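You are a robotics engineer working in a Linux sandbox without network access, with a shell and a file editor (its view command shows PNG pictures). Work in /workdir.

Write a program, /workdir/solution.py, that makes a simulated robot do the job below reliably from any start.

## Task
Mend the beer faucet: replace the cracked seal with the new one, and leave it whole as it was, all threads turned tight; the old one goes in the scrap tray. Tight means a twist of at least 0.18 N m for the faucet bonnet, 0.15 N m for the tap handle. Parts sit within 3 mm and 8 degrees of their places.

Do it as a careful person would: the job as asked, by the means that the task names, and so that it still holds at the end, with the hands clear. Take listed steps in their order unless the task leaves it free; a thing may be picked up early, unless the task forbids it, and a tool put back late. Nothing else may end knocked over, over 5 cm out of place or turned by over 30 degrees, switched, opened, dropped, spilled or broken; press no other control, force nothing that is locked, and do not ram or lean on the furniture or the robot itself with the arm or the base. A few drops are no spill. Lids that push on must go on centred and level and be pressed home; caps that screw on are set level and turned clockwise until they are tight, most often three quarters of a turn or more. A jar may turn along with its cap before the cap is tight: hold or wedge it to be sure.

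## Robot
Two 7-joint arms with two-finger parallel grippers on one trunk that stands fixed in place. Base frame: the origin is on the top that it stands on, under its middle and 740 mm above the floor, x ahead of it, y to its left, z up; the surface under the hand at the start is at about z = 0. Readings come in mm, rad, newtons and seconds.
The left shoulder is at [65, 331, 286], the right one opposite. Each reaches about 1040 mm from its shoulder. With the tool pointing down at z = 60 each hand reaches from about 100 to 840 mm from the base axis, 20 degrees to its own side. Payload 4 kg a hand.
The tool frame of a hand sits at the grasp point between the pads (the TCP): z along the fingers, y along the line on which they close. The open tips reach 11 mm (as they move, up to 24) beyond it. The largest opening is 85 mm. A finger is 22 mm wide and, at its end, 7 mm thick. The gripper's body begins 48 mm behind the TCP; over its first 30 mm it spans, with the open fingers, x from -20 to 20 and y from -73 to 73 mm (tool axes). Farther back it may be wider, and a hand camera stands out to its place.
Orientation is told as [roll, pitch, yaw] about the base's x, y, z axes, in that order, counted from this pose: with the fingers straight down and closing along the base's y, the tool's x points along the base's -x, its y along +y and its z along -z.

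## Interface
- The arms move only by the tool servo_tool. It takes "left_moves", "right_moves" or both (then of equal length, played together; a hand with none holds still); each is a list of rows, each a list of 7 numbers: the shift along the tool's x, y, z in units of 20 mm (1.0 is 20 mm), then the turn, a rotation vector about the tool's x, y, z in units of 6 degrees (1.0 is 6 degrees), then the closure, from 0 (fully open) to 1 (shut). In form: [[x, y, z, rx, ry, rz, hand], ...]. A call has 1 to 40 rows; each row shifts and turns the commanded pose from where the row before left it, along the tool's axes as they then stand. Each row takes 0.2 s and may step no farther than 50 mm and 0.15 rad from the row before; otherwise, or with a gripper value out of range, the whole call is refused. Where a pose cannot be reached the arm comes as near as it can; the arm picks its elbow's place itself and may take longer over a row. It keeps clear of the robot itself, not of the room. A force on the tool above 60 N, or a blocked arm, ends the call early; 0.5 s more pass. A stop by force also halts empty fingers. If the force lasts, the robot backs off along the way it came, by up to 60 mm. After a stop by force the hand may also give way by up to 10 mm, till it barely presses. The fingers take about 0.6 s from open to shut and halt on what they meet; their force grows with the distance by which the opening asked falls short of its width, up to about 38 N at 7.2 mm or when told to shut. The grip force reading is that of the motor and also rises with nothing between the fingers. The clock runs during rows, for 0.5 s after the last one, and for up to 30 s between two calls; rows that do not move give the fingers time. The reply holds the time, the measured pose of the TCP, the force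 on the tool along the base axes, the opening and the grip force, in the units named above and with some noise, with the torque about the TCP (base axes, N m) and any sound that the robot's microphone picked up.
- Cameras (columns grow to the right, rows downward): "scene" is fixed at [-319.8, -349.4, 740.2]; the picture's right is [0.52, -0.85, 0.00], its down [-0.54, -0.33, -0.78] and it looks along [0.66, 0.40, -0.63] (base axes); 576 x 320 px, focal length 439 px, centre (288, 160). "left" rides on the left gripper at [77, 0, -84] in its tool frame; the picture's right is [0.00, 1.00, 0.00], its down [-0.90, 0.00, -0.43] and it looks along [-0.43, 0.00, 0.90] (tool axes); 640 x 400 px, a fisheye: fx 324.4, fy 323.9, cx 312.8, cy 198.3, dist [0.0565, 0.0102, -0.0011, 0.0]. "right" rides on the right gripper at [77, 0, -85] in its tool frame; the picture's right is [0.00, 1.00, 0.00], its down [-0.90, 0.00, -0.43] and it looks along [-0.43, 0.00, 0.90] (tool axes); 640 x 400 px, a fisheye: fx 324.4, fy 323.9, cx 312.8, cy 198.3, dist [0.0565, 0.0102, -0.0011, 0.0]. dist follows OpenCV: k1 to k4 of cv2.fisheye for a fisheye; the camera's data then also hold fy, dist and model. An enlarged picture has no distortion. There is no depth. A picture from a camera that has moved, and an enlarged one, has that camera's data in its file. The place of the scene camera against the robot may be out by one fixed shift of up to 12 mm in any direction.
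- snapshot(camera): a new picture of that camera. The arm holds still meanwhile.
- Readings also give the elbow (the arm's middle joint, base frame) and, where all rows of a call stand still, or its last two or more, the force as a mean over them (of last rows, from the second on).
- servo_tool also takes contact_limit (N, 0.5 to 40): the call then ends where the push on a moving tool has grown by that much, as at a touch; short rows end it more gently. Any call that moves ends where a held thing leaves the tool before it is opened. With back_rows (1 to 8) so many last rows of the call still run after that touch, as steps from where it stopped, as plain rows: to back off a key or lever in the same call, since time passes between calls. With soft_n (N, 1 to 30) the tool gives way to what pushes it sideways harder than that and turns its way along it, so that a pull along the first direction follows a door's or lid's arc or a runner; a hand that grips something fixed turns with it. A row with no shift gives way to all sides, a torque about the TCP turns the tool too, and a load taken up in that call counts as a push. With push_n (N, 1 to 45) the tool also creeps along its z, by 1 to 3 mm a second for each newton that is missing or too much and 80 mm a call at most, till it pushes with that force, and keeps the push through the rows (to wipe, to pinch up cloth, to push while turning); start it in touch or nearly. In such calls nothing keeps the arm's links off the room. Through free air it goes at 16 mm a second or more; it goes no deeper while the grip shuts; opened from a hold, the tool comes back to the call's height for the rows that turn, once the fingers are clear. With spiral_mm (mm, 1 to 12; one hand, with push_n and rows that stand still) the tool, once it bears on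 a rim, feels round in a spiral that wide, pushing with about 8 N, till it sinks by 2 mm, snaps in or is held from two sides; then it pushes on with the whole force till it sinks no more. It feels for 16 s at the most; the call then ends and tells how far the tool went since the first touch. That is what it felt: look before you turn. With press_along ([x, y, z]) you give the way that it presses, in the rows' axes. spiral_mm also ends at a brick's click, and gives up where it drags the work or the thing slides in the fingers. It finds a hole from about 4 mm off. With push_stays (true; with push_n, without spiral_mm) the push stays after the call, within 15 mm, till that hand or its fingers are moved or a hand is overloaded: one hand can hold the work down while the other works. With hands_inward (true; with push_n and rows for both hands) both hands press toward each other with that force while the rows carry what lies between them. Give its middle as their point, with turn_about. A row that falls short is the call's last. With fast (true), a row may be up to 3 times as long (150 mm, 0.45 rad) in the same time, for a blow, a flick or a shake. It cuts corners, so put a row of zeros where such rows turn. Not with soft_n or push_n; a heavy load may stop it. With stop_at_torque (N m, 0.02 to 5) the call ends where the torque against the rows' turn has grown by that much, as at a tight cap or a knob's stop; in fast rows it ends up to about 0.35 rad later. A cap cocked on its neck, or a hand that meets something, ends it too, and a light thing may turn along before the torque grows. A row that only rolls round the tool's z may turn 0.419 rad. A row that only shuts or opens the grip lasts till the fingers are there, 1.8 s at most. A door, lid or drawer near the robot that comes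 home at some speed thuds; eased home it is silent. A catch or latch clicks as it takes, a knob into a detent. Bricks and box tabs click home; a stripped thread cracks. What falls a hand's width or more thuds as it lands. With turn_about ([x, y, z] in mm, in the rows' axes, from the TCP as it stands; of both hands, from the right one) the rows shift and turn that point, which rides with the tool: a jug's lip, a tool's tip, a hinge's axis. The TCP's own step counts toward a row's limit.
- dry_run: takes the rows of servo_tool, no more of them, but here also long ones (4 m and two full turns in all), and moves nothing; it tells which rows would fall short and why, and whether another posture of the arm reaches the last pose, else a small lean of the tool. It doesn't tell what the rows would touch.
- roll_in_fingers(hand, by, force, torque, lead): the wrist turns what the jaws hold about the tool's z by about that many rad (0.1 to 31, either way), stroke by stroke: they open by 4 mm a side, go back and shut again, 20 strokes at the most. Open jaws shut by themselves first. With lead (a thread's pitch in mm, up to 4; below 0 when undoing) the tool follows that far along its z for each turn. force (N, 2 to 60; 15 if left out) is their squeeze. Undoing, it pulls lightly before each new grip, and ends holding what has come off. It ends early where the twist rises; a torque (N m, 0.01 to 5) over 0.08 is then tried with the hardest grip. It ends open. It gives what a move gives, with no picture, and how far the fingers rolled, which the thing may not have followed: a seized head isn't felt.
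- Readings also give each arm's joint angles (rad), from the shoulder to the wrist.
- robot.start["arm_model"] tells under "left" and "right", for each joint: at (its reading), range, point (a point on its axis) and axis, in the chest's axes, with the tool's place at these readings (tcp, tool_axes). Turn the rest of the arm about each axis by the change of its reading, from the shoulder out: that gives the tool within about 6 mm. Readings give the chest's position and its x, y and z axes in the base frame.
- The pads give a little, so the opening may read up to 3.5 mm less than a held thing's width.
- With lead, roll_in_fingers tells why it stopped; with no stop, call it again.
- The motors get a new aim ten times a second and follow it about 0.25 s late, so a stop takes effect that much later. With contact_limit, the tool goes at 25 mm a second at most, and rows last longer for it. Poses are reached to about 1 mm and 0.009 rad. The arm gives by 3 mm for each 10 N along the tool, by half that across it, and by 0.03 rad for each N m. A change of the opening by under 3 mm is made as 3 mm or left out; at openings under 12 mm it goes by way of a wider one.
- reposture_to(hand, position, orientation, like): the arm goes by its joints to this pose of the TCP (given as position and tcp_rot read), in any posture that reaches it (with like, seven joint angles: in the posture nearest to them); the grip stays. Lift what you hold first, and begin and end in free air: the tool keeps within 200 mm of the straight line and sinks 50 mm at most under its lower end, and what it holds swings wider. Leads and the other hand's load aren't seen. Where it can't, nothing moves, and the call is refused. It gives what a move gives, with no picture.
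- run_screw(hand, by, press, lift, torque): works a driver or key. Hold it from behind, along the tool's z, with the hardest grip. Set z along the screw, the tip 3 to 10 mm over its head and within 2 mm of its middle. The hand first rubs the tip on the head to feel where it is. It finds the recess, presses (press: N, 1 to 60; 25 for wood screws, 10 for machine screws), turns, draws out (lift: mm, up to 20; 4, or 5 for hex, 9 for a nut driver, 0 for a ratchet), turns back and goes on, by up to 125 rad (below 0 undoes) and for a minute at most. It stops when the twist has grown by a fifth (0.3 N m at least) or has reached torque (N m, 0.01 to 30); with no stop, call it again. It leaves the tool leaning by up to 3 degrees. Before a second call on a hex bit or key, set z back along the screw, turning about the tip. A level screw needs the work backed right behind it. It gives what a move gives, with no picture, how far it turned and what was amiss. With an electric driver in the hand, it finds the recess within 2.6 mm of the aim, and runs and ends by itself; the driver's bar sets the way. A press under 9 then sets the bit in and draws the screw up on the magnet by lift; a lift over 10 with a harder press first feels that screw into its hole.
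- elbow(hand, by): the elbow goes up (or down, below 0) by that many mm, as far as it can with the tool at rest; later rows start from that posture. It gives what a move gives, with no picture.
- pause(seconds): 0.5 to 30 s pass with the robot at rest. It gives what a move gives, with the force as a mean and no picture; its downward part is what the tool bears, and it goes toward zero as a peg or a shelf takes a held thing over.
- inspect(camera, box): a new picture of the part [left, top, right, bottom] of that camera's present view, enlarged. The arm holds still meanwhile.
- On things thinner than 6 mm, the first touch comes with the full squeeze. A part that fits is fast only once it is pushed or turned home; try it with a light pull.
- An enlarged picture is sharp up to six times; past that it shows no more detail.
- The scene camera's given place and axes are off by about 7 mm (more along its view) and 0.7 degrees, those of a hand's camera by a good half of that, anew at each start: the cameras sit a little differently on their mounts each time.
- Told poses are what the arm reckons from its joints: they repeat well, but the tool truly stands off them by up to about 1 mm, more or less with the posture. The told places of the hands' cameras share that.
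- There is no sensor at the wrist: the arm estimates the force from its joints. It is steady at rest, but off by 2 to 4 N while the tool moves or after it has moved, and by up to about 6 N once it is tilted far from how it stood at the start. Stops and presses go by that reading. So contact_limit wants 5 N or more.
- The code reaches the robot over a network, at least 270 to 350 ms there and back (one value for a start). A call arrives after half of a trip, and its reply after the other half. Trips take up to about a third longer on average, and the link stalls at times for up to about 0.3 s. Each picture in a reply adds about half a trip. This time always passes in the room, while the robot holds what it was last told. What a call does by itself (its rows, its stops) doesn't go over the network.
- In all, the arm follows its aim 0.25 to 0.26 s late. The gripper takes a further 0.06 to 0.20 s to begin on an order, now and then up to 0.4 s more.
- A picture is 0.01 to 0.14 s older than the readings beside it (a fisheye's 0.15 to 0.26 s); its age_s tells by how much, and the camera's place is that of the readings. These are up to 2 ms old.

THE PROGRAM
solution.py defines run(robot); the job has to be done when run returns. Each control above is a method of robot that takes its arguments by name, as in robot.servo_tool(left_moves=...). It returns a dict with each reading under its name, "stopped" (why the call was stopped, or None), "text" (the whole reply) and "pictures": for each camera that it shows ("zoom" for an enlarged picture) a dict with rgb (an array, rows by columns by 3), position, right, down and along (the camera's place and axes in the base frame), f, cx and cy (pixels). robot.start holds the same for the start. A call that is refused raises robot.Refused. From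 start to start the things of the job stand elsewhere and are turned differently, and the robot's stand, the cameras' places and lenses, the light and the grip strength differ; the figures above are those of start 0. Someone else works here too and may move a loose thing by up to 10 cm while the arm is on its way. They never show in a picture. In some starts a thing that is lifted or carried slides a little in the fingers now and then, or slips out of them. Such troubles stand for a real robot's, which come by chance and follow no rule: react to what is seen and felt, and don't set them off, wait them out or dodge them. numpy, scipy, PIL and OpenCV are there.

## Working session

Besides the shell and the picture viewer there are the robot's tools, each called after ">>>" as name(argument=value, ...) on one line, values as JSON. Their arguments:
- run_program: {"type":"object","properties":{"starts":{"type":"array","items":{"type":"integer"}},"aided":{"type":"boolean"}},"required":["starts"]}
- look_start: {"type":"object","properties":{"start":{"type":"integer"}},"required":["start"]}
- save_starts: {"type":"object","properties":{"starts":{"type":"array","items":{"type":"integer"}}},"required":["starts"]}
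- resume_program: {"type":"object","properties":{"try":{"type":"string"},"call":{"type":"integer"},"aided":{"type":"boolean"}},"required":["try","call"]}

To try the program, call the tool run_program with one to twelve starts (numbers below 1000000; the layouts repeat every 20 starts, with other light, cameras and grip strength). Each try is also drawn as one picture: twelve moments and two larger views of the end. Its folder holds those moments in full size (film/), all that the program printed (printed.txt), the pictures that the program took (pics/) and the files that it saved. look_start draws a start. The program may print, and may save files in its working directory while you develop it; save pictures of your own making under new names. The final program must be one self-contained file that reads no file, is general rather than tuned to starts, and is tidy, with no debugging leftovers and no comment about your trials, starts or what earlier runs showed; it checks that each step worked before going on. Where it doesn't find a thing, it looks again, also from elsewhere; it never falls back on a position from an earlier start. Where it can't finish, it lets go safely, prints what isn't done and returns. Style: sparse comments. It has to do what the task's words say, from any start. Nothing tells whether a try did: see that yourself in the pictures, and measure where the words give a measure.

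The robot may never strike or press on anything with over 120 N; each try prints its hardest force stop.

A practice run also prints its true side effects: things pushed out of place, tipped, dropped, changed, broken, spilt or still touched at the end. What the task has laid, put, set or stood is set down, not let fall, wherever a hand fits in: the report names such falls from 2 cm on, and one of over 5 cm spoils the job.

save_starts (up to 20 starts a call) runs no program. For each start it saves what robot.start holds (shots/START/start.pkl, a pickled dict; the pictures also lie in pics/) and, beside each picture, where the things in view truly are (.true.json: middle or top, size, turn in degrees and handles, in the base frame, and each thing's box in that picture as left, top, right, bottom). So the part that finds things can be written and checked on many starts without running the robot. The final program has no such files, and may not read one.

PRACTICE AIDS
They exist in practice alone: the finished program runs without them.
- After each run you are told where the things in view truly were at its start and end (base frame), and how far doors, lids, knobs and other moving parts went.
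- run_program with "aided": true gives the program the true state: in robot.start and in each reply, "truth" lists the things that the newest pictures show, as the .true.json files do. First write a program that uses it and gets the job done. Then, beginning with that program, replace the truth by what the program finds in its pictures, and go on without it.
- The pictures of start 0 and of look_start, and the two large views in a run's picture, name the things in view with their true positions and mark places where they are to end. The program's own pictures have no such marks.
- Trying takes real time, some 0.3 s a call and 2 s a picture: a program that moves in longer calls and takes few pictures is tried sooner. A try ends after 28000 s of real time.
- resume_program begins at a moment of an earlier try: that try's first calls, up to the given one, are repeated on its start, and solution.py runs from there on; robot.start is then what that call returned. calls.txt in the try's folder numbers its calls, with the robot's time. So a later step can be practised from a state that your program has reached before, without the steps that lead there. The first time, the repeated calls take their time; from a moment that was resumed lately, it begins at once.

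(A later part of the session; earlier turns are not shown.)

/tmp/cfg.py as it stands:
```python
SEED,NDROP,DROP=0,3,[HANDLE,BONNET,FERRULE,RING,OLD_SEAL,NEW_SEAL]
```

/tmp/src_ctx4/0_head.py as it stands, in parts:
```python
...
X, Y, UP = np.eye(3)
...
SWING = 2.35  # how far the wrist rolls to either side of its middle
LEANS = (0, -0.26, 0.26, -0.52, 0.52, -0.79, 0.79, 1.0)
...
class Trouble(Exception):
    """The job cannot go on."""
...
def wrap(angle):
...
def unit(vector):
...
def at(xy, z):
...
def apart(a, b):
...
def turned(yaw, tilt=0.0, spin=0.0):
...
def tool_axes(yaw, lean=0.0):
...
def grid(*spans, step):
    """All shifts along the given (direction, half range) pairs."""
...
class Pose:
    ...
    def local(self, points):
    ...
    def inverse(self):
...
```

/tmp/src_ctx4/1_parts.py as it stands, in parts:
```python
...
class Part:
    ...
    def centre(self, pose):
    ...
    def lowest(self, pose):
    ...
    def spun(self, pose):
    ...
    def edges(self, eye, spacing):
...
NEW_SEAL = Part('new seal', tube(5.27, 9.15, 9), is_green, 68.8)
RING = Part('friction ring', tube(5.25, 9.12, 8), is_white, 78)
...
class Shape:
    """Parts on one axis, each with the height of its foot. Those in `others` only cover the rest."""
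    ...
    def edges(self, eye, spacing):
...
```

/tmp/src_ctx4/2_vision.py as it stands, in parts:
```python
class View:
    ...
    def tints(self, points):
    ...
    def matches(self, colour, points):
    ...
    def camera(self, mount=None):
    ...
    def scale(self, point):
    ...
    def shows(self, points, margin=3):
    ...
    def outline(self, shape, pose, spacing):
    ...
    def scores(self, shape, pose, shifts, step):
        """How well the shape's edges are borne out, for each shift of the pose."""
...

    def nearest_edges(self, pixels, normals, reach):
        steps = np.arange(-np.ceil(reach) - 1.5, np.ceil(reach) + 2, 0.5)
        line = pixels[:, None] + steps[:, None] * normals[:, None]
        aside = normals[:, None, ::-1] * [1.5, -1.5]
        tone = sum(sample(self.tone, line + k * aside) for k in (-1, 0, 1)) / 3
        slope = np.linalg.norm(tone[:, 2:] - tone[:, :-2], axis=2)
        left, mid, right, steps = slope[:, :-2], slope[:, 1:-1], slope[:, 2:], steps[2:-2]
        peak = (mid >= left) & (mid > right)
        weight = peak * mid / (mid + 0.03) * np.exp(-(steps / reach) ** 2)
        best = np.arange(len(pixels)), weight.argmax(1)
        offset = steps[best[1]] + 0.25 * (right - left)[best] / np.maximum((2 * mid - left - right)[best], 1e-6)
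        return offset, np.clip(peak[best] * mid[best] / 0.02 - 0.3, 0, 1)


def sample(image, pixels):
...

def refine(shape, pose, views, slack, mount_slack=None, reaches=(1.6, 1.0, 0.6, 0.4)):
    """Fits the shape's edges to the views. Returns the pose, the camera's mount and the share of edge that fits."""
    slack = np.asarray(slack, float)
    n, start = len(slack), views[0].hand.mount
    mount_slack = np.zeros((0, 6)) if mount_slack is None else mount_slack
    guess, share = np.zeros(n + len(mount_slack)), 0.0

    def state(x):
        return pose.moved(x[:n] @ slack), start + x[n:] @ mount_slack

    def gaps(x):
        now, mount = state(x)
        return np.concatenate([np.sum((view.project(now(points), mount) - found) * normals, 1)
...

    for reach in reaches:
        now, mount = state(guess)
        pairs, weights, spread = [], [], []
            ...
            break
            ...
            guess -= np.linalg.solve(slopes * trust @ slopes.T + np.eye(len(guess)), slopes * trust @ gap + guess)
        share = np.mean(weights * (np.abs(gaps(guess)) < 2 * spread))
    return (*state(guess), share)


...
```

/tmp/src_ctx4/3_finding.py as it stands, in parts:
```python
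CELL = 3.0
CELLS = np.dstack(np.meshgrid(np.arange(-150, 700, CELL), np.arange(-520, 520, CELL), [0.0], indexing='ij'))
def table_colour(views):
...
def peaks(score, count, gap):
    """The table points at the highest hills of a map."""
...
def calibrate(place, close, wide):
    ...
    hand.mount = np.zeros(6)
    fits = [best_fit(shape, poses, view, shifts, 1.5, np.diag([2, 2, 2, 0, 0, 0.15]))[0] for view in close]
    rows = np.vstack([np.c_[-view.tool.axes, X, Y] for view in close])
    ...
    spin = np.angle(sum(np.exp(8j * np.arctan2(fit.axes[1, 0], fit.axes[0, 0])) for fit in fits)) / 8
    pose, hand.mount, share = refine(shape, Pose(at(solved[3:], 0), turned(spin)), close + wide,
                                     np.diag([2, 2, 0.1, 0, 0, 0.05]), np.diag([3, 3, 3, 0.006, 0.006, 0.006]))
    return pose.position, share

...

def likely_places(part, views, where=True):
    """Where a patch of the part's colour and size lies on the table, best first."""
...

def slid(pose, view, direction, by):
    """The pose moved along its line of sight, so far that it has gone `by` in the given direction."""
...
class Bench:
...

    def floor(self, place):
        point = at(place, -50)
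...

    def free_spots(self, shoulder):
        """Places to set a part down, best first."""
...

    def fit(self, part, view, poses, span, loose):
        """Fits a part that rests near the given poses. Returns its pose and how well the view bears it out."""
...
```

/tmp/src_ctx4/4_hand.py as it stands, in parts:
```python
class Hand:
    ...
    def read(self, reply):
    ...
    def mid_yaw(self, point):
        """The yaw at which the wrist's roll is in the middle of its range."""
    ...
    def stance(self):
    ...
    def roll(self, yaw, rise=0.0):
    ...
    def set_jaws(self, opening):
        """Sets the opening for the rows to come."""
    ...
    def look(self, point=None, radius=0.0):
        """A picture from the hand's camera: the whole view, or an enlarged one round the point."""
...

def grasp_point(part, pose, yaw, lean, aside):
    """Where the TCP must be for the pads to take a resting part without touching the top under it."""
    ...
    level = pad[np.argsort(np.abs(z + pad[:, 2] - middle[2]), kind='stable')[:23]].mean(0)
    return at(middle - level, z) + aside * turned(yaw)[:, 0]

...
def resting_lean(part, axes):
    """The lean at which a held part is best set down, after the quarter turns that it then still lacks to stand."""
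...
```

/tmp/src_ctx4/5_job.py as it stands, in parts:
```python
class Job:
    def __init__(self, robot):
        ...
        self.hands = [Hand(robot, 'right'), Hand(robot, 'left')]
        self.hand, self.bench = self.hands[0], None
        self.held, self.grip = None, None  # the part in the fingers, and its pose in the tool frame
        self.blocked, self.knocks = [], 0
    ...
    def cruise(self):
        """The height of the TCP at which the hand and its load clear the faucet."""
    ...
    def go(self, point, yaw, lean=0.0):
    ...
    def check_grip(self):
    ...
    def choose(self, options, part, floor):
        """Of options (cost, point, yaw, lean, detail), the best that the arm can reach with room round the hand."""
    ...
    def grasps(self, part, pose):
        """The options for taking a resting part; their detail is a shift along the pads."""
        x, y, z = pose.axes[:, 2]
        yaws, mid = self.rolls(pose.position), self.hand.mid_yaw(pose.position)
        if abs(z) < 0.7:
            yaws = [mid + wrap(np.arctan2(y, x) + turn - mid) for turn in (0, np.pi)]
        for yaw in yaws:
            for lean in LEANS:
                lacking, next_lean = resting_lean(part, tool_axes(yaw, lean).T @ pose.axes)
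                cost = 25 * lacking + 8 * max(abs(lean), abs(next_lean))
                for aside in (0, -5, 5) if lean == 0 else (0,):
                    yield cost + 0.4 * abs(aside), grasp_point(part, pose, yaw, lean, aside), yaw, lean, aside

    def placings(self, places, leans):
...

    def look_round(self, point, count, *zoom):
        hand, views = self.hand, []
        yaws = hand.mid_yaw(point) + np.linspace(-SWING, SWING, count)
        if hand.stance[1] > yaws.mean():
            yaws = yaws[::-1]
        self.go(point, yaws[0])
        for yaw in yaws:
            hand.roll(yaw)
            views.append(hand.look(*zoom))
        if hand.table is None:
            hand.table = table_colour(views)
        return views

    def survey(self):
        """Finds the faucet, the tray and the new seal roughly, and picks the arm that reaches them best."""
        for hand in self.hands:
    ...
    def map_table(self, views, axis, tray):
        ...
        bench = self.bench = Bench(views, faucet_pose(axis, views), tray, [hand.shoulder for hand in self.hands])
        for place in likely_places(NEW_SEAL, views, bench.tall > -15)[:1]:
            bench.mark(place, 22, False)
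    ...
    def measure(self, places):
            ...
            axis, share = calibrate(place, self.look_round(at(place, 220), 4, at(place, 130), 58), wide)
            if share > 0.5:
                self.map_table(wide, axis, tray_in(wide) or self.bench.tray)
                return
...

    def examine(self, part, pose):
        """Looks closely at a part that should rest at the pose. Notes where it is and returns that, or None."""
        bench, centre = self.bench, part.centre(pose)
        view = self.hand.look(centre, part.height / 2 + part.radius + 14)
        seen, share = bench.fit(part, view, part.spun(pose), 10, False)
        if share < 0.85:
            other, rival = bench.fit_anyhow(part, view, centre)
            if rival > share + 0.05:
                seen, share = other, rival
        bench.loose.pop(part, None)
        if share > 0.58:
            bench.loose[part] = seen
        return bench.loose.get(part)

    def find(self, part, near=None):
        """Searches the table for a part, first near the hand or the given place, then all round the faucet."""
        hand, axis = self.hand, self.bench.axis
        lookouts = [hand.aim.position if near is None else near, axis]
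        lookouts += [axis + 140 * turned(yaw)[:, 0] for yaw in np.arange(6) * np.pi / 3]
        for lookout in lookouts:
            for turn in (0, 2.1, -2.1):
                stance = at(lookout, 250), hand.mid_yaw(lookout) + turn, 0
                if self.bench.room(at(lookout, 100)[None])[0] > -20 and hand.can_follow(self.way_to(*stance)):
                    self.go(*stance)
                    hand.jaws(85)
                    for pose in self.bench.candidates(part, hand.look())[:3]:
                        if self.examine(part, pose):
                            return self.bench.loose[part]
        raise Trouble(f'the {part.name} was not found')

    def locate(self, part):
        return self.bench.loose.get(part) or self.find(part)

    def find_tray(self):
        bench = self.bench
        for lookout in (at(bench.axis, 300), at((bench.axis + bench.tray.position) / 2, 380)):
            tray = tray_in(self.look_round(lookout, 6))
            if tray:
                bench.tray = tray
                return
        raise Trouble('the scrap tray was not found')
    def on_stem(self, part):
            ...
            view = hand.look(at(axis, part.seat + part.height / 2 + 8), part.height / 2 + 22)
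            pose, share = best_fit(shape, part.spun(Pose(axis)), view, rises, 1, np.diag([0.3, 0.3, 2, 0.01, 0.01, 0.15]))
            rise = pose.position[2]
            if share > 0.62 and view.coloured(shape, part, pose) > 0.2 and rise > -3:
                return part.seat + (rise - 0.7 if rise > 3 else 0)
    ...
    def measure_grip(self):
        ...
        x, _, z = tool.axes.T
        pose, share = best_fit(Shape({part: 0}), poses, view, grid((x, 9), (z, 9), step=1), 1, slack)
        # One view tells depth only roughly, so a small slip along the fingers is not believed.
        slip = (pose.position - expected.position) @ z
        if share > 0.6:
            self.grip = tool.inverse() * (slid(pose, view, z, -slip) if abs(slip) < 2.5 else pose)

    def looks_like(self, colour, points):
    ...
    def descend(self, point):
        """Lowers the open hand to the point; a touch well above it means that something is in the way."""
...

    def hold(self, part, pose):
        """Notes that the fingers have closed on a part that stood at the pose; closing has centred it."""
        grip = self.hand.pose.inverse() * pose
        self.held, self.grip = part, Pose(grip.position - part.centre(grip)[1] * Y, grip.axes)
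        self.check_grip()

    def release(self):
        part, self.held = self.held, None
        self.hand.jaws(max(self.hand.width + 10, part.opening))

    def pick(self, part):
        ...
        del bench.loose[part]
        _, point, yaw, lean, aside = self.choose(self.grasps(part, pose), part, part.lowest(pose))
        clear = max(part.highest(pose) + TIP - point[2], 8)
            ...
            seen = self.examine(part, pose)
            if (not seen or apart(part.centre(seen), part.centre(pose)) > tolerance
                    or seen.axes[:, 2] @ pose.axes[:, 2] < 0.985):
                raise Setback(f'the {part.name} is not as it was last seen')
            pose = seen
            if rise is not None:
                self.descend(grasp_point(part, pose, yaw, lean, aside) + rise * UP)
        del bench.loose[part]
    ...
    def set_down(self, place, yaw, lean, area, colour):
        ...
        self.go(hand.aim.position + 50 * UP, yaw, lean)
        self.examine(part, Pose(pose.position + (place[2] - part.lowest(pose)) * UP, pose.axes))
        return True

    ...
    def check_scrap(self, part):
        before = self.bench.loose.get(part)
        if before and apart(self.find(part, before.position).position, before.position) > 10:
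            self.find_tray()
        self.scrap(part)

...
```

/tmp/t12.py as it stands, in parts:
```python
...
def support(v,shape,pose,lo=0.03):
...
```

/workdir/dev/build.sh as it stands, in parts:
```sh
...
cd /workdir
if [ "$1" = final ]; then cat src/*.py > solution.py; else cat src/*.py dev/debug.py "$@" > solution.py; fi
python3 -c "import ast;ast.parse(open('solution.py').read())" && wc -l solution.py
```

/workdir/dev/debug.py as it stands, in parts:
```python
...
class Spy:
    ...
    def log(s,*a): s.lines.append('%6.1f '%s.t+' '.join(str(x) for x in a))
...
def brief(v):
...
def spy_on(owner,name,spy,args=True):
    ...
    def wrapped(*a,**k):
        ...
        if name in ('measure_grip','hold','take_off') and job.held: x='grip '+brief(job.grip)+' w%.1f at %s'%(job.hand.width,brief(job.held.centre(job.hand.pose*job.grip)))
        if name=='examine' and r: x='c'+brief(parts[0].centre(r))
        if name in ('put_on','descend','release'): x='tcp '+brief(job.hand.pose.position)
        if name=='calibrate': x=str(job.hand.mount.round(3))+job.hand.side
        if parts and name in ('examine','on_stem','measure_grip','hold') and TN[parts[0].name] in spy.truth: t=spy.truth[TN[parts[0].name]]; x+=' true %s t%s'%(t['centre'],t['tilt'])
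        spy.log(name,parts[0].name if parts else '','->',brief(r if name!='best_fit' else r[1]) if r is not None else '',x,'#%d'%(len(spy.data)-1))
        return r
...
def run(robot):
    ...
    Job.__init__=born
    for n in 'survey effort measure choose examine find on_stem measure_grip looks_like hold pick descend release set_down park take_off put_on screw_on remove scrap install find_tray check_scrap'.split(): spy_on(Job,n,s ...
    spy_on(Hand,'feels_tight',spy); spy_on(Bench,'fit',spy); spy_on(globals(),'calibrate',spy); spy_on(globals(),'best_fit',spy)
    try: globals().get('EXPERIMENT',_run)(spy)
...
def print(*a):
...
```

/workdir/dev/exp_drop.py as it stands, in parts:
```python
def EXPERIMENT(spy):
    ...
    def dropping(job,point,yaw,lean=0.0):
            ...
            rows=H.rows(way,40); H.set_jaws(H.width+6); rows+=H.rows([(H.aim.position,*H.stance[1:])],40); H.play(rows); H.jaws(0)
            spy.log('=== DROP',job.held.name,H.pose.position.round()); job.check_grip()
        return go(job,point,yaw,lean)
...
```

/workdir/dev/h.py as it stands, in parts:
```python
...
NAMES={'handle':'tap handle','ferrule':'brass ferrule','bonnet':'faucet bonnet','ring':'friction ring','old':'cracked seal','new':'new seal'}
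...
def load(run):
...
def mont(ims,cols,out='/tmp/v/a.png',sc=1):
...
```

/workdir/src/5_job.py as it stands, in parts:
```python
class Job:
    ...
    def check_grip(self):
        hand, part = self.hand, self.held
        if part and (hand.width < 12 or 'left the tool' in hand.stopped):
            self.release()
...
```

```bash
cd /workdir && python3 - <<'E'
import re
def sub(f,a,b):
    s=open(f).read(); assert s.count(a)==1,(f,a,s.count(a)); open(f,'w').write(s.replace(a,b))
def between(f,a,b,new):
    s=open(f).read(); i=s.index(a); j=s.index(b,i) if b else len(s); open(f,'w').write(s[:i]+new+s[j:])
V='src/2_vision.py'; F='src/3_finding.py'; J='src/5_job.py'; H='src/4_hand.py'
sub(V,'''    def nearest_edges(self, pixels, normals, reach):''','''    def support(self, shape, pose):
        """The share of the shape's outline that has a clear edge of the same direction right under it."""
        points, pixels, normals = self.outline(shape, pose, 0.8)
        if len(points) < 10:
            return 0.0
        steps = np.linspace(-1, 1, 5)[:, None] * max(0.3 * self.scale(pose.position), 1.0)
        out, aside = 1.5 * normals[:, None], normals[:, None, ::-1] * [1.5, -1.5]
        line = pixels[:, None] + steps * normals[:, None]

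        def change(middle, half):
            return sample(self.tone, middle + half) - sample(self.tone, middle - half)

        across = np.linalg.norm(sum(change(line + k * aside, out) for k in (-1, 0, 1)) / 3, axis=2)
        clear = np.clip((across - 1.5 * np.linalg.norm(change(line, aside), axis=2)) / 0.03 - 0.5, 0, 1).max(1)
        whole = len(shape.edges(pose.local(self.camera().position), 0.8)[0])
        return clear.sum() / max(len(points), 0.5 * whole)

    def nearest_edges(self, pixels, normals, reach):''')
between(V,'def refine(','    def state(x)','''def support(shape, pose, views):
    """How well the views bear the pose out. Of several, the worst is left out, as something may be in its way."""
    return np.mean(sorted(view.support(shape, pose) for view in views)[len(views) > 2:])


def refine(shape, pose, views, slack, mount_slack=np.zeros((0, 6)), first_reach=1.6):
    """Fits the shape's edges to the views. Returns the pose and the camera's mount."""
    n, start = len(slack), views[0].hand.mount
    guess = np.zeros(n + len(mount_slack))

''')
sub(V,'for reach in reaches:','for reach in np.geomspace(first_reach, 0.4, 3 + int(first_reach)):')
between(V,'        share = np.mean(weights *',None,'''    return state(guess)


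def best_fit(shape, poses, views, shifts, step, slack, tries=3):
    """The best fit among the shifted poses, and its support."""
    found = []
    for pose in poses:
        score = sum(view.scores(shape, pose, shifts, step) for view in views)
        for _ in range(tries):
            i = score.argmax()
            found.append((score[i], Pose(pose.position + shifts[i], pose.axes)))
            score[np.linalg.norm(shifts - shifts[i], axis=1) < 2.5 * step] = 0
    found.sort(key=lambda item: -item[0])
    fits = [refine(shape, pose, views, slack, first_reach=max(step, 1.6))[0] for _, pose in found[:tries]]
    return max(((pose, support(shape, pose, views)) for pose in fits), key=lambda fit: fit[1])


''')
sub(F,"best_fit(shape, poses, view, shifts, 1.5,","best_fit(shape, poses, [view], shifts, 1.5,")
sub(F,'''    pose, hand.mount, share = refine(shape, Pose(at(solved[3:], 0), turned(spin)), close + wide,
                                     np.diag([2, 2, 0.1, 0, 0, 0.05]), np.diag([3, 3, 3, 0.006, 0.006, 0.006]))
    return pose.position, share''','''    pose, hand.mount = refine(shape, Pose(at(solved[3:], 0), turned(spin)), close + wide,
                              np.diag([2, 2, 0.1, 0, 0, 0.05]), np.diag([3, 3, 3, 0.006, 0.006, 0.006]))
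    return pose.position, support(shape, pose, close)''')
between(F,'def likely_places','def slid(','''def hills(part, chart):
    """Brings out the patches of a map that are of the part's size."""
    fine, coarse = (ndimage.gaussian_filter(chart, k * part.radius / CELL) for k in (0.8, 2))
    return fine - coarse


def colour_map(part, views):
    return hills(part, np.mean([view.matches(part.colour, CELLS + 0.7 * part.radius * UP) for view in views], 0))


def change_map(part, before, after):
    """Where the table differs between two rounds of views from the same stances."""
    points, changed, seen = CELLS + 0.7 * part.radius * UP, 0.0, 0.0
    for old, new in zip(before, after):
        shown = old.shows(points) & new.shows(points)
        difference = (new.tints(points) - old.tints(points)) * [2, 2, 1]
        difference -= np.median(difference[shown], 0)
        changed = changed + shown * np.clip(np.linalg.norm(difference, axis=-1) / 0.2 - 0.5, 0, 1)
        seen = seen + shown
    return hills(part, changed / np.maximum(seen, 2))


def resting(part, place):
    """The ways in which a part can rest on the table: upright, on its side and, if that differs, reversed."""
    upright, on_head = ([turned(spin, tilt) for spin in part.spins] for tilt in (0, np.pi))
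    on_side = [turned(yaw, np.pi / 2, np.pi / 8) for yaw in np.arange(24) * np.pi / 12]
    for ways in (upright, on_side[:12], on_side[12:], on_head)[:2 if part.reversible else 4]:
        yield [Pose(at(place - axes[:, 2] * part.height / 2, -part.lowest(Pose([0, 0, 0], axes))), axes)
               for axes in ways]


def recognise(part, place, views):
    """The pose in which the views show the part near the place, however it lies, or None."""
    shape, span = Shape({part: 0}), 6 + part.height / 3
    shifts = grid((X, span), (Y, span), (UP, 8), step=span / 6) + 6 * UP
    fits = [best_fit(shape, poses, views, shifts, span / 6, np.diag([2, 2, 2, 0.15, 0.15, 0.2]))
            for poses in resting(part, place)]
    pose, share = max(fits, key=lambda fit: fit[1])
    coloured = np.mean([view.coloured(shape, part, pose) for view in views])
    return pose if share > 0.7 and coloured > 0.25 and part.lowest(pose) > -3 else None


''')
between(F,'    def floor(self, place)','    def free_spots','')
between(F,'    def fit(self, part',None,'''    def vantage(self, place, shoulder):
        """The nearest point over which the hand can roll freely."""
        reach = apart(CELLS, shoulder)
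        free = CELLS[(np.linalg.norm(CELLS, axis=-1) > 175) & (reach > 270) & (reach < 720) & (self.tall > 0)]
        return free[apart(free, place).argmin()]


''')
sub(J,"        self.hand, self.bench = self.hands[0], None\n","        self.hand, self.bench, self.overview = self.hands[0], None, []\n")
between(J,'    def look_round','    def survey','''    def look_round(self, point, count, *zoom):
        hand, views = self.hand, []
        yaws = hand.mid_yaw(point) + np.linspace(-SWING, SWING, count)
        order = -1 if hand.stance[1] > yaws.mean() else 1
        if not self.held:
            hand.set_jaws(85)
        self.go(point, yaws[::order][0])
        for yaw in yaws[::order]:
            hand.roll(yaw)
            views.append(hand.look(*zoom))
        if hand.table is None:
            hand.table = table_colour(views)
        return views[::order]

''')
sub(J,"for place in likely_places(NEW_SEAL, views, bench.tall > -15)[:1]:","for place in peaks(colour_map(NEW_SEAL, views) * (bench.tall > -15), 1, 15):")
sub(J,"            if share > 0.5:\n","            if share > 0.6:\n                self.overview = wide\n")
between(J,'    def examine(self','    def locate','''    def examine(self, part, pose):
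        """Looks closely whether a part rests at about the pose. Notes where it is and returns that, or None."""
        shape, view = Shape({part: 0}), self.hand.look(part.centre(pose), part.height / 2 + part.radius + 14)
        seen, share = best_fit(shape, part.spun(pose), [view], grid((X, 10), (Y, 10), step=1), 1,
                               np.diag([2, 2, 1, 0.015, 0.015, 0.1]))
        self.bench.loose.pop(part, None)
        if share > 0.72 and view.coloured(shape, part, seen) > 0.15:
            self.bench.loose[part] = slid(seen, view, UP, part.lowest(pose) - part.lowest(seen))
        return self.bench.loose.get(part)

    def study(self, part, place):
        """Looks at a place from four sides. Notes where the part is and returns that, or None."""
        bench = self.bench
        point = at(bench.vantage(place, self.hand.shoulder), self.cruise())
        views = self.look_round(point, 4, at(place, part.radius), part.height / 2 + part.radius + 20)
        bench.loose.pop(part, None)
        pose = recognise(part, place, views)
        if pose:
            bench.loose[part] = pose
        return pose

    def clues(self, part):
        """Maps of where the part may be: what has changed since the work began, then colours seen from elsewhere."""
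        bench = self.bench
        views = self.look_round(self.overview[0].tool.position, len(self.overview))
        yield change_map(part, self.overview, views) + 0.7 * colour_map(part, views)
        for yaw in np.arange(6) * np.pi / 3:
            point = bench.vantage(bench.axis + 220 * turned(yaw)[:, 0], self.hand.shoulder)
            yield colour_map(part, self.look_round(at(point, 260), 4)) * (apart(CELLS, point) < 250)

    def find(self, part):
        bench = self.bench
        for _ in range(2):
            open_places = (bench.tall > -15) & (apart(CELLS, bench.axis) > 15)
            for other, pose in bench.loose.items():
                open_places &= apart(CELLS, other.centre(pose)) > other.radius + 4
            for clue, count in zip(self.clues(part), [8] + [2] * 6):
                for place in peaks(clue * open_places, count, 1.5 * part.radius):
                    if self.study(part, place):
                        return bench.loose[part]
                    open_places &= apart(CELLS, place) > 15
        raise Trouble(f'the {part.name} was not found')

''')
sub(J,"pose, share = best_fit(shape, part.spun(Pose(axis)), view, rises, 1, np.diag([0.3, 0.3, 2, 0.01, 0.01, 0.15]))","pose, share = best_fit(shape, part.spun(Pose(axis)), [view], rises, 1,\n                                   np.diag([0.3, 0.3, 2, 0.01, 0.01, 0.15]))")
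sub(J,"if share > 0.62 and view.coloured(shape, part, pose) > 0.2","if share > 0.68 and view.coloured(shape, part, pose) > 0.3")
sub(J,"best_fit(Shape({part: 0}), poses, view, grid((x, 9)","best_fit(Shape({part: 0}), poses, [view], grid((x, 9)")
sub(J,"        if share > 0.6:\n            self.grip","        if share > 0.68:\n            self.grip")
between(J,'    def hold(self','    def release','''    def hold(self, part, pose):
        """Notes that the fingers have closed on a part that stood at the pose; closing has centred and squared it."""
        grip, between_pads = self.hand.pose.inverse() * pose, X + UP
        axis = grip.axes[:, 2]
        axes = Rotation.from_rotvec(np.cross(axis, unit(axis * between_pads))).as_matrix() @ grip.axes
        self.held, self.grip = part, Pose(part.centre(grip) * between_pads - axes[:, 2] * part.height / 2, axes)
        self.check_grip()

''')
sub(J,'''        if abs(z) < 0.7:
            yaws = [mid + wrap(np.arctan2(y, x) + turn - mid) for turn in (0, np.pi)]
        for yaw in yaws:
            for lean in LEANS:
                lacking, next_lean = resting_lean(part, tool_axes(yaw, lean).T @ pose.axes)
                cost = 25 * lacking + 8 * max(abs(lean), abs(next_lean))
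                for aside in (0, -5, 5) if lean == 0 else (0,):
                    yield cost + 0.4 * abs(aside), grasp_point(part, pose, yaw, lean, aside), yaw, lean, aside
''','''        tilted = abs(z) < 0.985
        if tilted:
            yaws = [mid + wrap(np.arctan2(y, x) + turn - mid) for turn in (0, np.pi)]
        for yaw in yaws:
            ahead = turned(yaw)[:, 0]
            for lean in LEANS:
                lacking, next_lean = resting_lean(part, tool_axes(yaw, lean).T @ pose.axes)
                cost = 25 * lacking + 8 * max(abs(lean), abs(next_lean))
                point = grasp_point(part, pose, yaw, lean)
                shifts = [(0, 0), (2, 5 * ahead), (2, -5 * ahead), (5, 4.5 * UP)]
                for extra, shift in shifts if tilted or not lean else shifts[:1]:
                    yield cost + extra, point + shift, yaw, lean, shift
''')
sub(J,"their detail is a shift along the pads.","their detail is a shift from the usual grip.")
sub(J,"_, point, yaw, lean, aside = self.choose(self.grasps","_, point, yaw, lean, shift = self.choose(self.grasps")
sub(J,"self.descend(grasp_point(part, pose, yaw, lean, aside) + rise * UP)","self.descend(grasp_point(part, pose, yaw, lean) + shift + rise * UP)")
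sub(J,'''            if (not seen or apart(part.centre(seen), part.centre(pose)) > tolerance
                    or seen.axes[:, 2] @ pose.axes[:, 2] < 0.985):
                raise''','''            if not seen or apart(part.centre(seen), part.centre(pose)) > tolerance:
                raise''')
sub(H,"def grasp_point(part, pose, yaw, lean, aside):","def grasp_point(part, pose, yaw, lean):")
sub(H,"    return at(middle - level, z) + aside * turned(yaw)[:, 0]","    return at(middle - level, z)")
sub(J,'''        before = self.bench.loose.get(part)
        if before and apart(self.find(part, before.position).position, before.position) > 10:
            self.find_tray()
''','''        if part in self.bench.loose and not self.study(part, part.centre(self.bench.loose[part])):
            self.find_tray()
''')
D='dev/debug.py'
sub(D,"spy_on(Bench,'fit',spy); ","spy_on(globals(),'recognise',spy); ")
sub(D,"choose examine find","choose examine study find")
sub(D,"if name=='examine' and r:","if name in ('examine','study') and r:")
sub(D,"        if name=='calibrate'","        if name=='study': x+=' at '+brief(a[2])\n        if name=='calibrate'")
sub(D,"('examine','on_stem','measure_grip','hold')","('examine','study','on_stem','measure_grip','hold')")
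sub(D,"brief(r if name!='best_fit' else r[1])","brief(r if name!='best_fit' else r[::-1])")
E
grep -n "likely_places\|\.floor(\|fit_anyhow\|candidates" src/*; dev/build.sh dev/exp_drop.py /tmp/cfg.py
cat > /tmp/t13.py <<'E'
exec(open('/workdir/dev/h.py').read())
import re
ims=[]
for run in sorted(glob.glob('runs/017_*')):
    run=run[5:]; D=load(run)
    W=[e for e in D if e['tag'].startswith('look_round measure')][:6]; T=[e for e in D if e['tag'].startswith('look_round find_tray')][:6]
    print(run,len(T))
    if T:
        key=lambda e:wrap(np.arctan2(-e['R'][0,1],e['R'][1,1])-np.arctan2(*(e['p'][:2]-[60,330 if e['side']=='left' else -330])[::-1])+np.pi)
        W.sort(key=key); T.sort(key=key); t=time.time()
        m=change_map(RING,[e['view'] for e in W],[e['view'] for e in T]); print(time.time()-t,W[0]['p'],T[0]['p'],m.max(),peaks(m,8,14)[:,:2].tolist())
        print({k:v['centre'] for k,v in T[0]['truth'].items() if k in NAMES.values()})
        ims.append(cv2.resize(np.dstack([np.clip(m*500,0,255).astype(np.uint8)]*3),None,fx=2,fy=2))
if ims: mont(ims,3)
E
python3 /tmp/t13.py
```

```text
1391 solution.py
017_start17 0
017_start18 0
017_start19 6
0.447678804397583 [227.5  35.5 301.3] [222.8  39.4 298.7] 0.5780170980785757 [[345.0, -55.0], [198.0, 272.0], [249.0, 62.0], [165.0, 224.0], [264.0, 239.0], [531.0, -76.0], [222.0, 155.0], [3.0, 17.0]]
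{'new seal': [223.0, 40.0, 73.0], 'brass ferrule': [222.0, 39.0, 96.0], 'faucet bonnet': [223.0, 40.0, 77.0], 'tap handle': [223.0, 40.0, 136.0], 'friction ring': [224.0, 41.0, 82.0], 'cracked seal': [248.0, 59.0, 10.0]}
017_start2 0
017_start3 0
017_start8 0
```

```bash
cd /workdir && cat > dev/ed.py <<'E'
def sub(f,a,b):
    s=open(f).read(); assert s.count(a)==1,(f,a,s.count(a)); open(f,'w').write(s.replace(a,b))
def between(f,a,b,new):
    s=open(f).read(); i=s.index(a); j=s.index(b,i) if b else len(s); open(f,'w').write(s[:i]+new+s[j:])
A='src/0_head.py'; P='src/1_parts.py'; V='src/2_vision.py'; F='src/3_finding.py'; J='src/5_job.py'; H='src/4_hand.py'; D='dev/debug.py'
E
python3 - <<'E'
exec(open('dev/ed.py').read())
sub(J,"open_places = (bench.tall > -15) & (apart(CELLS, bench.axis) > 15)","open_places = (bench.tall > -15) & (apart(CELLS, bench.axis) > 15) & (np.linalg.norm(CELLS, axis=-1) > 50)")
sub(J,'''        self.examine(part, Pose(pose.position + (place[2] - part.lowest(pose)) * UP, pose.axes))
''','''        if not self.examine(part, settled(part, pose, place[2])):
            self.study(part, place)
''')
sub(F,'''def recognise(''','''def settled(part, pose, floor):
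    """The pose that a part takes when it is let go just over the floor."""
    up = pose.axes[2, 2]
    axes = pose.axes if abs(up) < 0.8 else turned(0, 0 if up > 0 else np.pi)
    return Pose(at(part.centre(pose) - axes[:, 2] * part.height / 2, floor - part.lowest(Pose([0, 0, 0], axes))), axes)


def recognise(''')
sub(F,'''        yield [Pose(at(place - axes[:, 2] * part.height / 2, -part.lowest(Pose([0, 0, 0], axes))), axes)
               for axes in ways]
''','''        yield [laid(part, axes, at(place, 0)) for axes in ways]
''')
sub(F,'''def resting(''','''def laid(part, axes, place):
    """The pose in which the part has its middle over the place and its lowest point at the place's height."""
    pose = Pose(np.zeros(3), axes)
    return Pose(place - at(part.centre(pose), part.lowest(pose)), axes)


def resting(''')
between(F,'def settled(','def recognise(','')
sub(J,'''        if not self.examine(part, settled(part, pose, place[2])):
''','''        up = pose.axes[2, 2]
        settled = pose.axes if abs(up) < 0.8 else turned(0, 0 if up > 0 else np.pi)
        if not self.examine(part, laid(part, settled, at(part.centre(pose), place[2]))):
''')
E
dev/build.sh dev/exp_drop.py /tmp/cfg.py
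```

```text
1399 solution.py
```

>>> run_program(starts=[2,3,8,17,18,19], aided=true)

```text
start 2: the program ran to its end; ended at 977 s after 483 calls; force stops 0; side effects: none; picture: runs/018_start2/film.png
truly, at the start (base frame, mm): new seal middle [403.0, 67.0, 5.0], turned 86.0 degrees; brass ferrule middle [340.0, 77.0, 96.0], turned -180.0 degrees; faucet bonnet middle [340.0, 77.0, 77.0], turned -180.0 degrees; tap handle middle [340.0, 77.0, 136.0], turned -180.0 degrees; scrap top [506.0, 88.0, 4.0], turned -153.0 degrees; faucet leaflet middle [424.0, -208.0, 133.0], turned -172.0 degrees; scrap tray middle [506.0, 88.0, 11.0], turned -153.0 degrees; peg block middle [150.0, 30.0, 12.0], turned -180.0 degrees; long brown tile middle [655.0, -28.0, 6.0], turned -180.0 degrees; short white tile middle [625.0, 105.0, 6.0], turned -90.0 degrees; short black tile middle [670.0, 30.0, 6.0], turned -180.0 degrees
truly, at the end (base frame, mm): brass ferrule middle [341.0, 77.0, 96.0], turned 25.0 degrees; faucet bonnet middle [340.0, 77.0, 77.0], turned -127.0 degrees; tap handle middle [340.0, 77.0, 136.0], turned -176.0 degrees; cracked seal middle [505.0, 89.0, 9.0], turned 162.0 degrees; scrap top [506.0, 88.0, 4.0], turned -153.0 degrees; wiring chart middle [370.0, -506.0, 133.0], turned 0.0 degrees
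The faucet is mended.

start 3: the program ran to its end; ended at 664 s after 387 calls; force stops 0; side effects: none; picture: runs/018_start3/film.png
truly, at the start (base frame, mm): new seal middle [71.0, -187.0, 5.0], turned -29.0 degrees; brass ferrule middle [223.0, -160.0, 96.0], turned -90.0 degrees; faucet bonnet middle [223.0, -160.0, 77.0], turned -90.0 degrees; tap handle middle [223.0, -160.0, 136.0], turned -90.0 degrees; scrap top [157.0, -5.0, 4.0], turned -94.0 degrees; faucet leaflet middle [555.0, -183.0, 133.0], turned -89.0 degrees; peg block middle [270.0, -350.0, 12.0], turned -90.0 degrees
truly, at the end (base frame, mm): new seal middle [71.0, -187.0, 5.0], turned -29.0 degrees; friction ring middle [223.0, -160.0, 82.0], turned -90.0 degrees; brass ferrule middle [277.0, -53.0, 6.0], turned 144.0 degrees; faucet bonnet middle [307.0, -173.0, 18.0], turned -48.0 degrees; tap handle middle [171.0, -268.0, 34.0], turned -6.0 degrees; scrap top [157.0, -5.0, 4.0], turned -94.0 degrees; mosaic sample middle [449.0, 440.0, 77.0], turned -90.0 degrees
Stopped: too many tries failed. Not done: take off the bonnet; take off the friction ring; put the cracked sea

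start 8: the program ran to its end; ended at 717 s after 394 calls; force stops 0; side effects: none; picture: runs/018_start8/film.png
truly, at the start (base frame, mm): new seal middle [43.0, -111.0, 5.0], turned 61.0 degrees; brass ferrule middle [173.0, -10.0, 96.0], turned -90.0 degrees; faucet bonnet middle [173.0, -10.0, 77.0], turned -90.0 degrees; tap handle middle [173.0, -10.0, 136.0], turned -90.0 degrees; scrap top [209.0, 174.0, 4.0], turned -102.0 degrees; faucet leaflet middle [484.0, -82.0, 133.0], turned -88.0 degrees; long brown tile middle [278.0, 305.0, 6.0], turned -90.0 degrees; peg block middle [220.0, -200.0, 12.0], turned -90.0 degrees; scrap tray middle [209.0, 174.0, 11.0], turned -102.0 degrees; short black tile middle [220.0, 320.0, 6.0], turned -90.0 degrees
truly, at the end (base frame, mm): new seal middle [173.0, -11.0, 74.0], turned 95.0 degrees; friction ring middle [133.0, -350.0, 4.0], turned 147.0 degrees; brass ferrule middle [124.0, -122.0, 6.0], turned 130.0 degrees; faucet bonnet middle [307.0, -11.0, 13.0], turned -52.0 degrees; tap handle middle [206.0, -73.0, 34.0], turned 4.0 degrees; cracked seal middle [209.0, 172.0, 9.0], turned -38.0 degrees; scrap top [209.0, 174.0, 4.0], turned -102.0 degrees; mosaic sample middle [399.0, 590.0, 77.0], turned -90.0 degrees
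Stopped: too many tries failed. Not done: fit the friction ring; fit the bonnet; fit the ferrule; fit the hand

start 17: the program ran to its end; ended at 845 s after 559 calls; force stops 0; side effects: bf worn was dropped, not set down; picture: runs/018_start17/film.png
truly, at the start (base frame, mm): new seal middle [147.0, -78.0, 5.0], turned 73.0 degrees; brass ferrule middle [173.0, -10.0, 96.0], turned -90.0 degrees; faucet bonnet middle [173.0, -10.0, 77.0], turned -90.0 degrees; tap handle middle [173.0, -10.0, 136.0], turned -90.0 degrees; scrap top [131.0, 117.0, 4.0], turned -96.0 degrees; faucet leaflet middle [482.0, -30.0, 133.0], turned -88.0 degrees; long brown tile middle [278.0, 305.0, 6.0], turned -90.0 degrees; short black tile middle [220.0, 320.0, 6.0], turned -90.0 degrees; peg block middle [220.0, -200.0, 12.0], turned -90.0 degrees; square black tile middle [255.0, 405.0, 6.0], turned -90.0 degrees
truly, at the end (base frame, mm): new seal middle [173.0, -10.0, 74.0], turned 83.0 degrees; friction ring middle [173.0, -11.0, 82.0], turned -96.0 degrees; brass ferrule middle [308.0, -9.0, 6.0], turned -173.0 degrees; faucet bonnet middle [124.0, -121.0, 15.0], turned -172.0 degrees; tap handle middle [222.0, -114.0, 13.0], turned -100.0 degrees; scrap top [131.0, 117.0, 4.0], turned -96.0 degrees; mosaic sample middle [399.0, 590.0, 77.0], turned -90.0 degrees
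Stopped: too many tries failed. Not done: fit the bonnet; fit the ferrule; fit the handle; check that the crac

start 18: the program ran to its end; ended at 1038 s after 586 calls; force stops 0; side effects: none; picture: runs/018_start18/film.png
truly, at the start (base frame, mm): new seal middle [337.0, 11.0, 5.0], turned 96.0 degrees; brass ferrule middle [223.0, 40.0, 96.0], turned -90.0 degrees; faucet bonnet middle [223.0, 40.0, 77.0], turned -90.0 degrees; tap handle middle [223.0, 40.0, 136.0], turned -90.0 degrees; scrap top [92.0, 125.0, 4.0], turned 72.0 degrees; faucet leaflet middle [488.0, 65.0, 133.0], turned -93.0 degrees; long brown tile middle [328.0, 355.0, 6.0], turned -90.0 degrees; short white tile middle [195.0, 325.0, 6.0], turned 0.0 degrees; short black tile middle [270.0, 370.0, 6.0], turned -90.0 degrees; peg block middle [270.0, -150.0, 12.0], turned -90.0 degrees; small teal tile middle [190.0, 384.0, 6.0], turned -90.0 degrees
truly, at the end (base frame, mm): new seal middle [222.0, 40.0, 73.0], turned 89.0 degrees; brass ferrule middle [223.0, 40.0, 96.0], turned 135.0 degrees; faucet bonnet middle [223.0, 40.0, 77.0], turned -114.0 degrees; tap handle middle [243.0, 158.0, 13.0], turned -111.0 degrees; cracked seal middle [93.0, 124.0, 9.0], turned 3.0 degrees; scrap top [92.0, 125.0, 4.0], turned 72.0 degrees; mosaic sample middle [449.0, 640.0, 77.0], turned -90.0 degrees; square black tile middle [305.0, 455.0, 6.0], turned -90.0 degrees
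Stopped: too many tries failed. Not done: fit the handle; check that the cracked seal is still in the tray.

start 19: the program ran to its end; ended at 746 s after 390 calls; force stops 0; side effects: none; picture: runs/018_start19/film.png
truly, at the start (base frame, mm): new seal middle [347.0, -53.0, 5.0], turned -162.0 degrees; brass ferrule middle [223.0, 40.0, 96.0], turned -90.0 degrees; faucet bonnet middle [223.0, 40.0, 77.0], turned -90.0 degrees; tap handle middle [223.0, 40.0, 136.0], turned -90.0 degrees; scrap top [210.0, 213.0, 4.0], turned -121.0 degrees; faucet leaflet middle [518.0, 5.0, 133.0], turned -91.0 degrees; long brown tile middle [328.0, 355.0, 6.0], turned -90.0 degrees; peg block middle [270.0, -150.0, 12.0], turned -90.0 degrees; short black tile middle [270.0, 370.0, 6.0], turned -90.0 degrees; scrap tray middle [210.0, 213.0, 11.0], turned -121.0 degrees; short white tile middle [195.0, 325.0, 6.0], turned 0.0 degrees; square black tile middle [305.0, 455.0, 6.0], turned -90.0 degrees; small teal tile middle [190.0, 384.0, 6.0], turned -90.0 degrees
truly, at the end (base frame, mm): new seal middle [223.0, 39.0, 74.0], turned -138.0 degrees; friction ring middle [223.0, 40.0, 82.0], turned -91.0 degrees; brass ferrule middle [279.0, -67.0, 6.0], turned 117.0 degrees; faucet bonnet middle [164.0, 5.0, 15.0], turned -11.0 degrees; tap handle middle [139.0, 125.0, 34.0], turned -58.0 degrees; cracked seal middle [213.0, 209.0, 9.0], turned -35.0 degrees; scrap top [210.0, 213.0, 4.0], turned -121.0 degrees; mosaic sample middle [449.0, 640.0, 77.0], turned -90.0 degrees; square black tile middle [305.0, 455.0, 6.0], turned -90.0 degrees
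Stopped: too many tries failed. Not done: fit the bonnet; fit the ferrule; fit the handle; check that the crac
```

```bash
cd /workdir && cat > dev/drops.py <<'E'
import sys,re,glob
# drops.py run [maxlines]: log lines after each drop up to the next finished step
N=int(sys.argv[2]) if len(sys.argv)>2 else 14
for f in sorted(glob.glob(f'runs/{sys.argv[1]}*/log.txt')):
    print('#####',f[5:-8]); on=False; n=0; fits=[]
    for l in open(f):
        l=l.rstrip(); w=l.split()
        if len(w)<2: continue
        if '=== DROP' in l: on,n=True,0
        if w[1]=='best_fit': fits.append(re.search(r'-> \(([\d.]+)',l).group(1)); continue
        if on and w[1] in ('===','study','SETBACK','examine','hold','!','measure_grip') and 'left the' not in l:
            n+=1
            l=re.sub(r'\s+',' ',l); l=re.sub(r'-> P\(\[.*?\] ','',l).replace('.0,',',').replace('.0]',']').replace('[ ','[').replace(' ]',']')
            if n<=N: print(l[:150],' '.join(fits[-4:]))
        if w[1] in ('remove','install','scrap'): on=False
        if w[1]!='recognise': fits=[]
E
python3 dev/drops.py 018 11
```

```text
##### 018_start17
 181.9 === DROP handle [200. -62. 188.] 
 216.5 study handle z[-0.18 -0.98 0.02]) c[222.6 -114.8 13.1] at [222. -136. 0.] true [222, -114, 13] t89 #26 0.18 0.54 0.97 0.28
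 280.4 === DROP bonnet [185. 3. 165.] 
 298.9 SETBACK on_stem the bonnet is not on the stem 0.22 0.19 0.34
 332.3 study bonnet z[-0.08 1. 0.01]) c[208.1 179.9 15.2] at [210. 185. 0.] true [207, 181, 15] t90 #45 0.33 0.86 0.76 0.34
 389.1 === DROP cracked seal [144. 90. 157.] 
 423.6 study cracked seal z[-0.02 0.01 1.]) c[119.8 113. 9.6] at [120. 113. 0.] true [119, 114, 9] t180 #61 0.98 0.34
##### 018_start18
 318.2 === DROP friction ring [259. 80. 157.] 
 353.7 study friction ring -> at [102. -31. 0.] true [258, 82, 9] t0 #48 0.14 0.30
 368.2 study friction ring z[-0. -0. 1.]) c[258.1 81.8 9.3] at [261. 83. 0.] true [258, 82, 9] t0 #52 0.93 0.42
 506.1 === DROP friction ring [229. 48. 159.] 
 520.7 SETBACK on_stem the friction ring is not on the stem 0.40 0.46 0.50
 553.3 study friction ring z[0.01 -0. 1.]) c[273.2 113.3 5.] at [273. 113. 0.] true [274, 114, 4] t0 #91 1.00 0.30
 563.3 examine friction ring z[-0. 0. 1.]) c[273.5 113.2 5.] true [274, 114, 4] t0 #92 0.99
 566.8 examine friction ring z[-0. -0. 1.]) c[273.3 113.7 5.] true [274, 114, 4] t0 #93 0.99
 569.2 examine friction ring z[-0. -0. 1.]) c[273.5 113.6 5.] true [274, 114, 4] t0 #94 0.99
 571.2 hold friction ring -> grip P([0.2 0. 26.2] z[-0. -0. -1.]) w18.1 at [273.1 113.4 5.] true [273, 113, 4] t0 #94 
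 574.9 measure_grip friction ring -> grip P([-0.1 -0.2 26.2] z[-0. -0.01 -1.]) w17.6 at [222.8 39.1 135.8] true [223, 39, 135] t0 #95 0.94
##### 018_start19
 252.4 === DROP bonnet [133. -16. 166.] 
 285.8 study bonnet z[0.19 0.98 0.03]) c[163.7 4.9 14.7] at [162. 2. 0.] true [164, 5, 15] t90 #36 0.33 0.74 0.62 0.36
 340.2 === DROP cracked seal [221. 65. 158.] 
 355.7 SETBACK on_stem the cracked seal is not on the stem 0.38 0.21 0.37
 387.0 study cracked seal z[-0. -0.01 1.]) c[217.7 71. 10.] at [219. 71. 0.] true [218, 72, 10] t0 #55 0.91 0.50
 396.5 examine cracked seal z[-0. 0.01 1.]) c[218.2 71.2 10.] true [218, 72, 10] t0 #56 0.89
 399.9 examine cracked seal z[-0. 0.01 1.]) c[217.8 71.1 10.] true [218, 72, 10] t0 #57 0.83
 402.3 examine cracked seal z[-0. 0. 1.]) c[218. 71. 9.9] true [218, 72, 10] t0 #58 0.82
 404.2 hold cracked seal -> grip P([-5. 0. 25.3] z[-0. -0. -1.]) w18.5 at [217.3 70.8 9.9] true [218, 71, 10] t0 #58 
 411.3 measure_grip cracked seal -> grip P([-5. 0.2 25.3] z[0.01 0. -1.]) w18.5 at [212.7 209.2 48.1] true [213, 210, 48] t0 #61 0.90
 420.9 examine cracked seal z[-0.01 0. 1.]) c[212.6 208.7 8.6] true [213, 209, 9] t0 #62 0.93
##### 018_start2
 205.1 === DROP ferrule [312. 64. 158.] 
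 220.8 SETBACK on_stem the ferrule is not on the stem 0.19 0.18 0.14
 251.5 study ferrule z[-0. -0.01 1.]) c[302.2 59.5 11.2] at [303. 59. 0.] true [301, 59, 11] t0 #34 0.95 0.35
 283.8 === DROP bonnet [281. 48. 165.] 
 316.5 study bonnet z[1. 0.02 0.02]) c[199.1 56.9 15.4] at [195. 56. 0.] true [198, 56, 15] t90 #45 0.35 0.80 0.72 0.38
 340.5 === DROP friction ring [369. 106. 158.] 
 356.4 SETBACK on_stem the friction ring is not on the stem 0.51 0.46 0.47
 387.2 study friction ring z[0.15 0.99 -0.]) c[375.7 210.8 9.] at [378. 212. 0.] true [375, 210, 9] t90 #59 0.27 0.77
##### 018_start3
 241.3 === DROP bonnet [321. -160. 165.] 
 272.8 study bonnet -> at [312. -172. 0.] true [307, -173, 18] t74 #36 0.32 0.51 0.48 0.30
 280.6 SETBACK study the arm did not get where it was going 
 309.8 study bonnet -> at [312. -172. 0.] true [307, -173, 18] t74 #46 0.33 0.57 0.52 0.31
 318.0 SETBACK study the arm did not get where it was going 
 346.8 study bonnet -> at [312. -172. 0.] true [307, -173, 18] t74 #56 0.33 0.55 0.52 0.31
 355.2 SETBACK study the arm did not get where it was going 
 384.0 study bonnet -> at [312. -172. 0.] true [307, -173, 18] t74 #66 0.34 0.58 0.49 0.31
 391.7 SETBACK study the arm did not get where it was going 
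 420.6 study bonnet -> at [312. -172. 0.] true [307, -173, 18] t74 #76 0.33 0.52 0.54 0.32
 428.4 SETBACK study the arm did not get where it was going 
##### 018_start8
 183.1 === DROP handle [206. -74. 189.] 
 217.7 study handle z[0. -0. 1.]) c[206.6 -72.4 33.9] at [210. -73. 0.] true [208, -74, 34] t0 #26 0.96 0.36 0.40 0.46
 313.0 === DROP friction ring [234. -78. 157.] 
 348.7 study friction ring z[0. 0.01 1.]) c[237.1 -72.5 4.2] at [237. -73. 0.] true [238, -74, 4] t0 #47 1.00 0.35
 506.4 === DROP friction ring [196. -27. 157.] 
 521.8 SETBACK on_stem the friction ring is not on the stem 0.47 0.50 0.47
 546.1 SETBACK study the arm did not get where it was going 
 569.0 SETBACK study the arm did not get where it was going 
 592.2 SETBACK study the arm did not get where it was going 
 615.1 SETBACK study the arm did not get where it was going 
 638.2 SETBACK study the arm did not get where it was going 
 661.1 SETBACK study the arm did not get where it was going 
 684.2 SETBACK study the arm did not get where it was going 
 707.1 SETBACK study the arm did not get where it was going 
```

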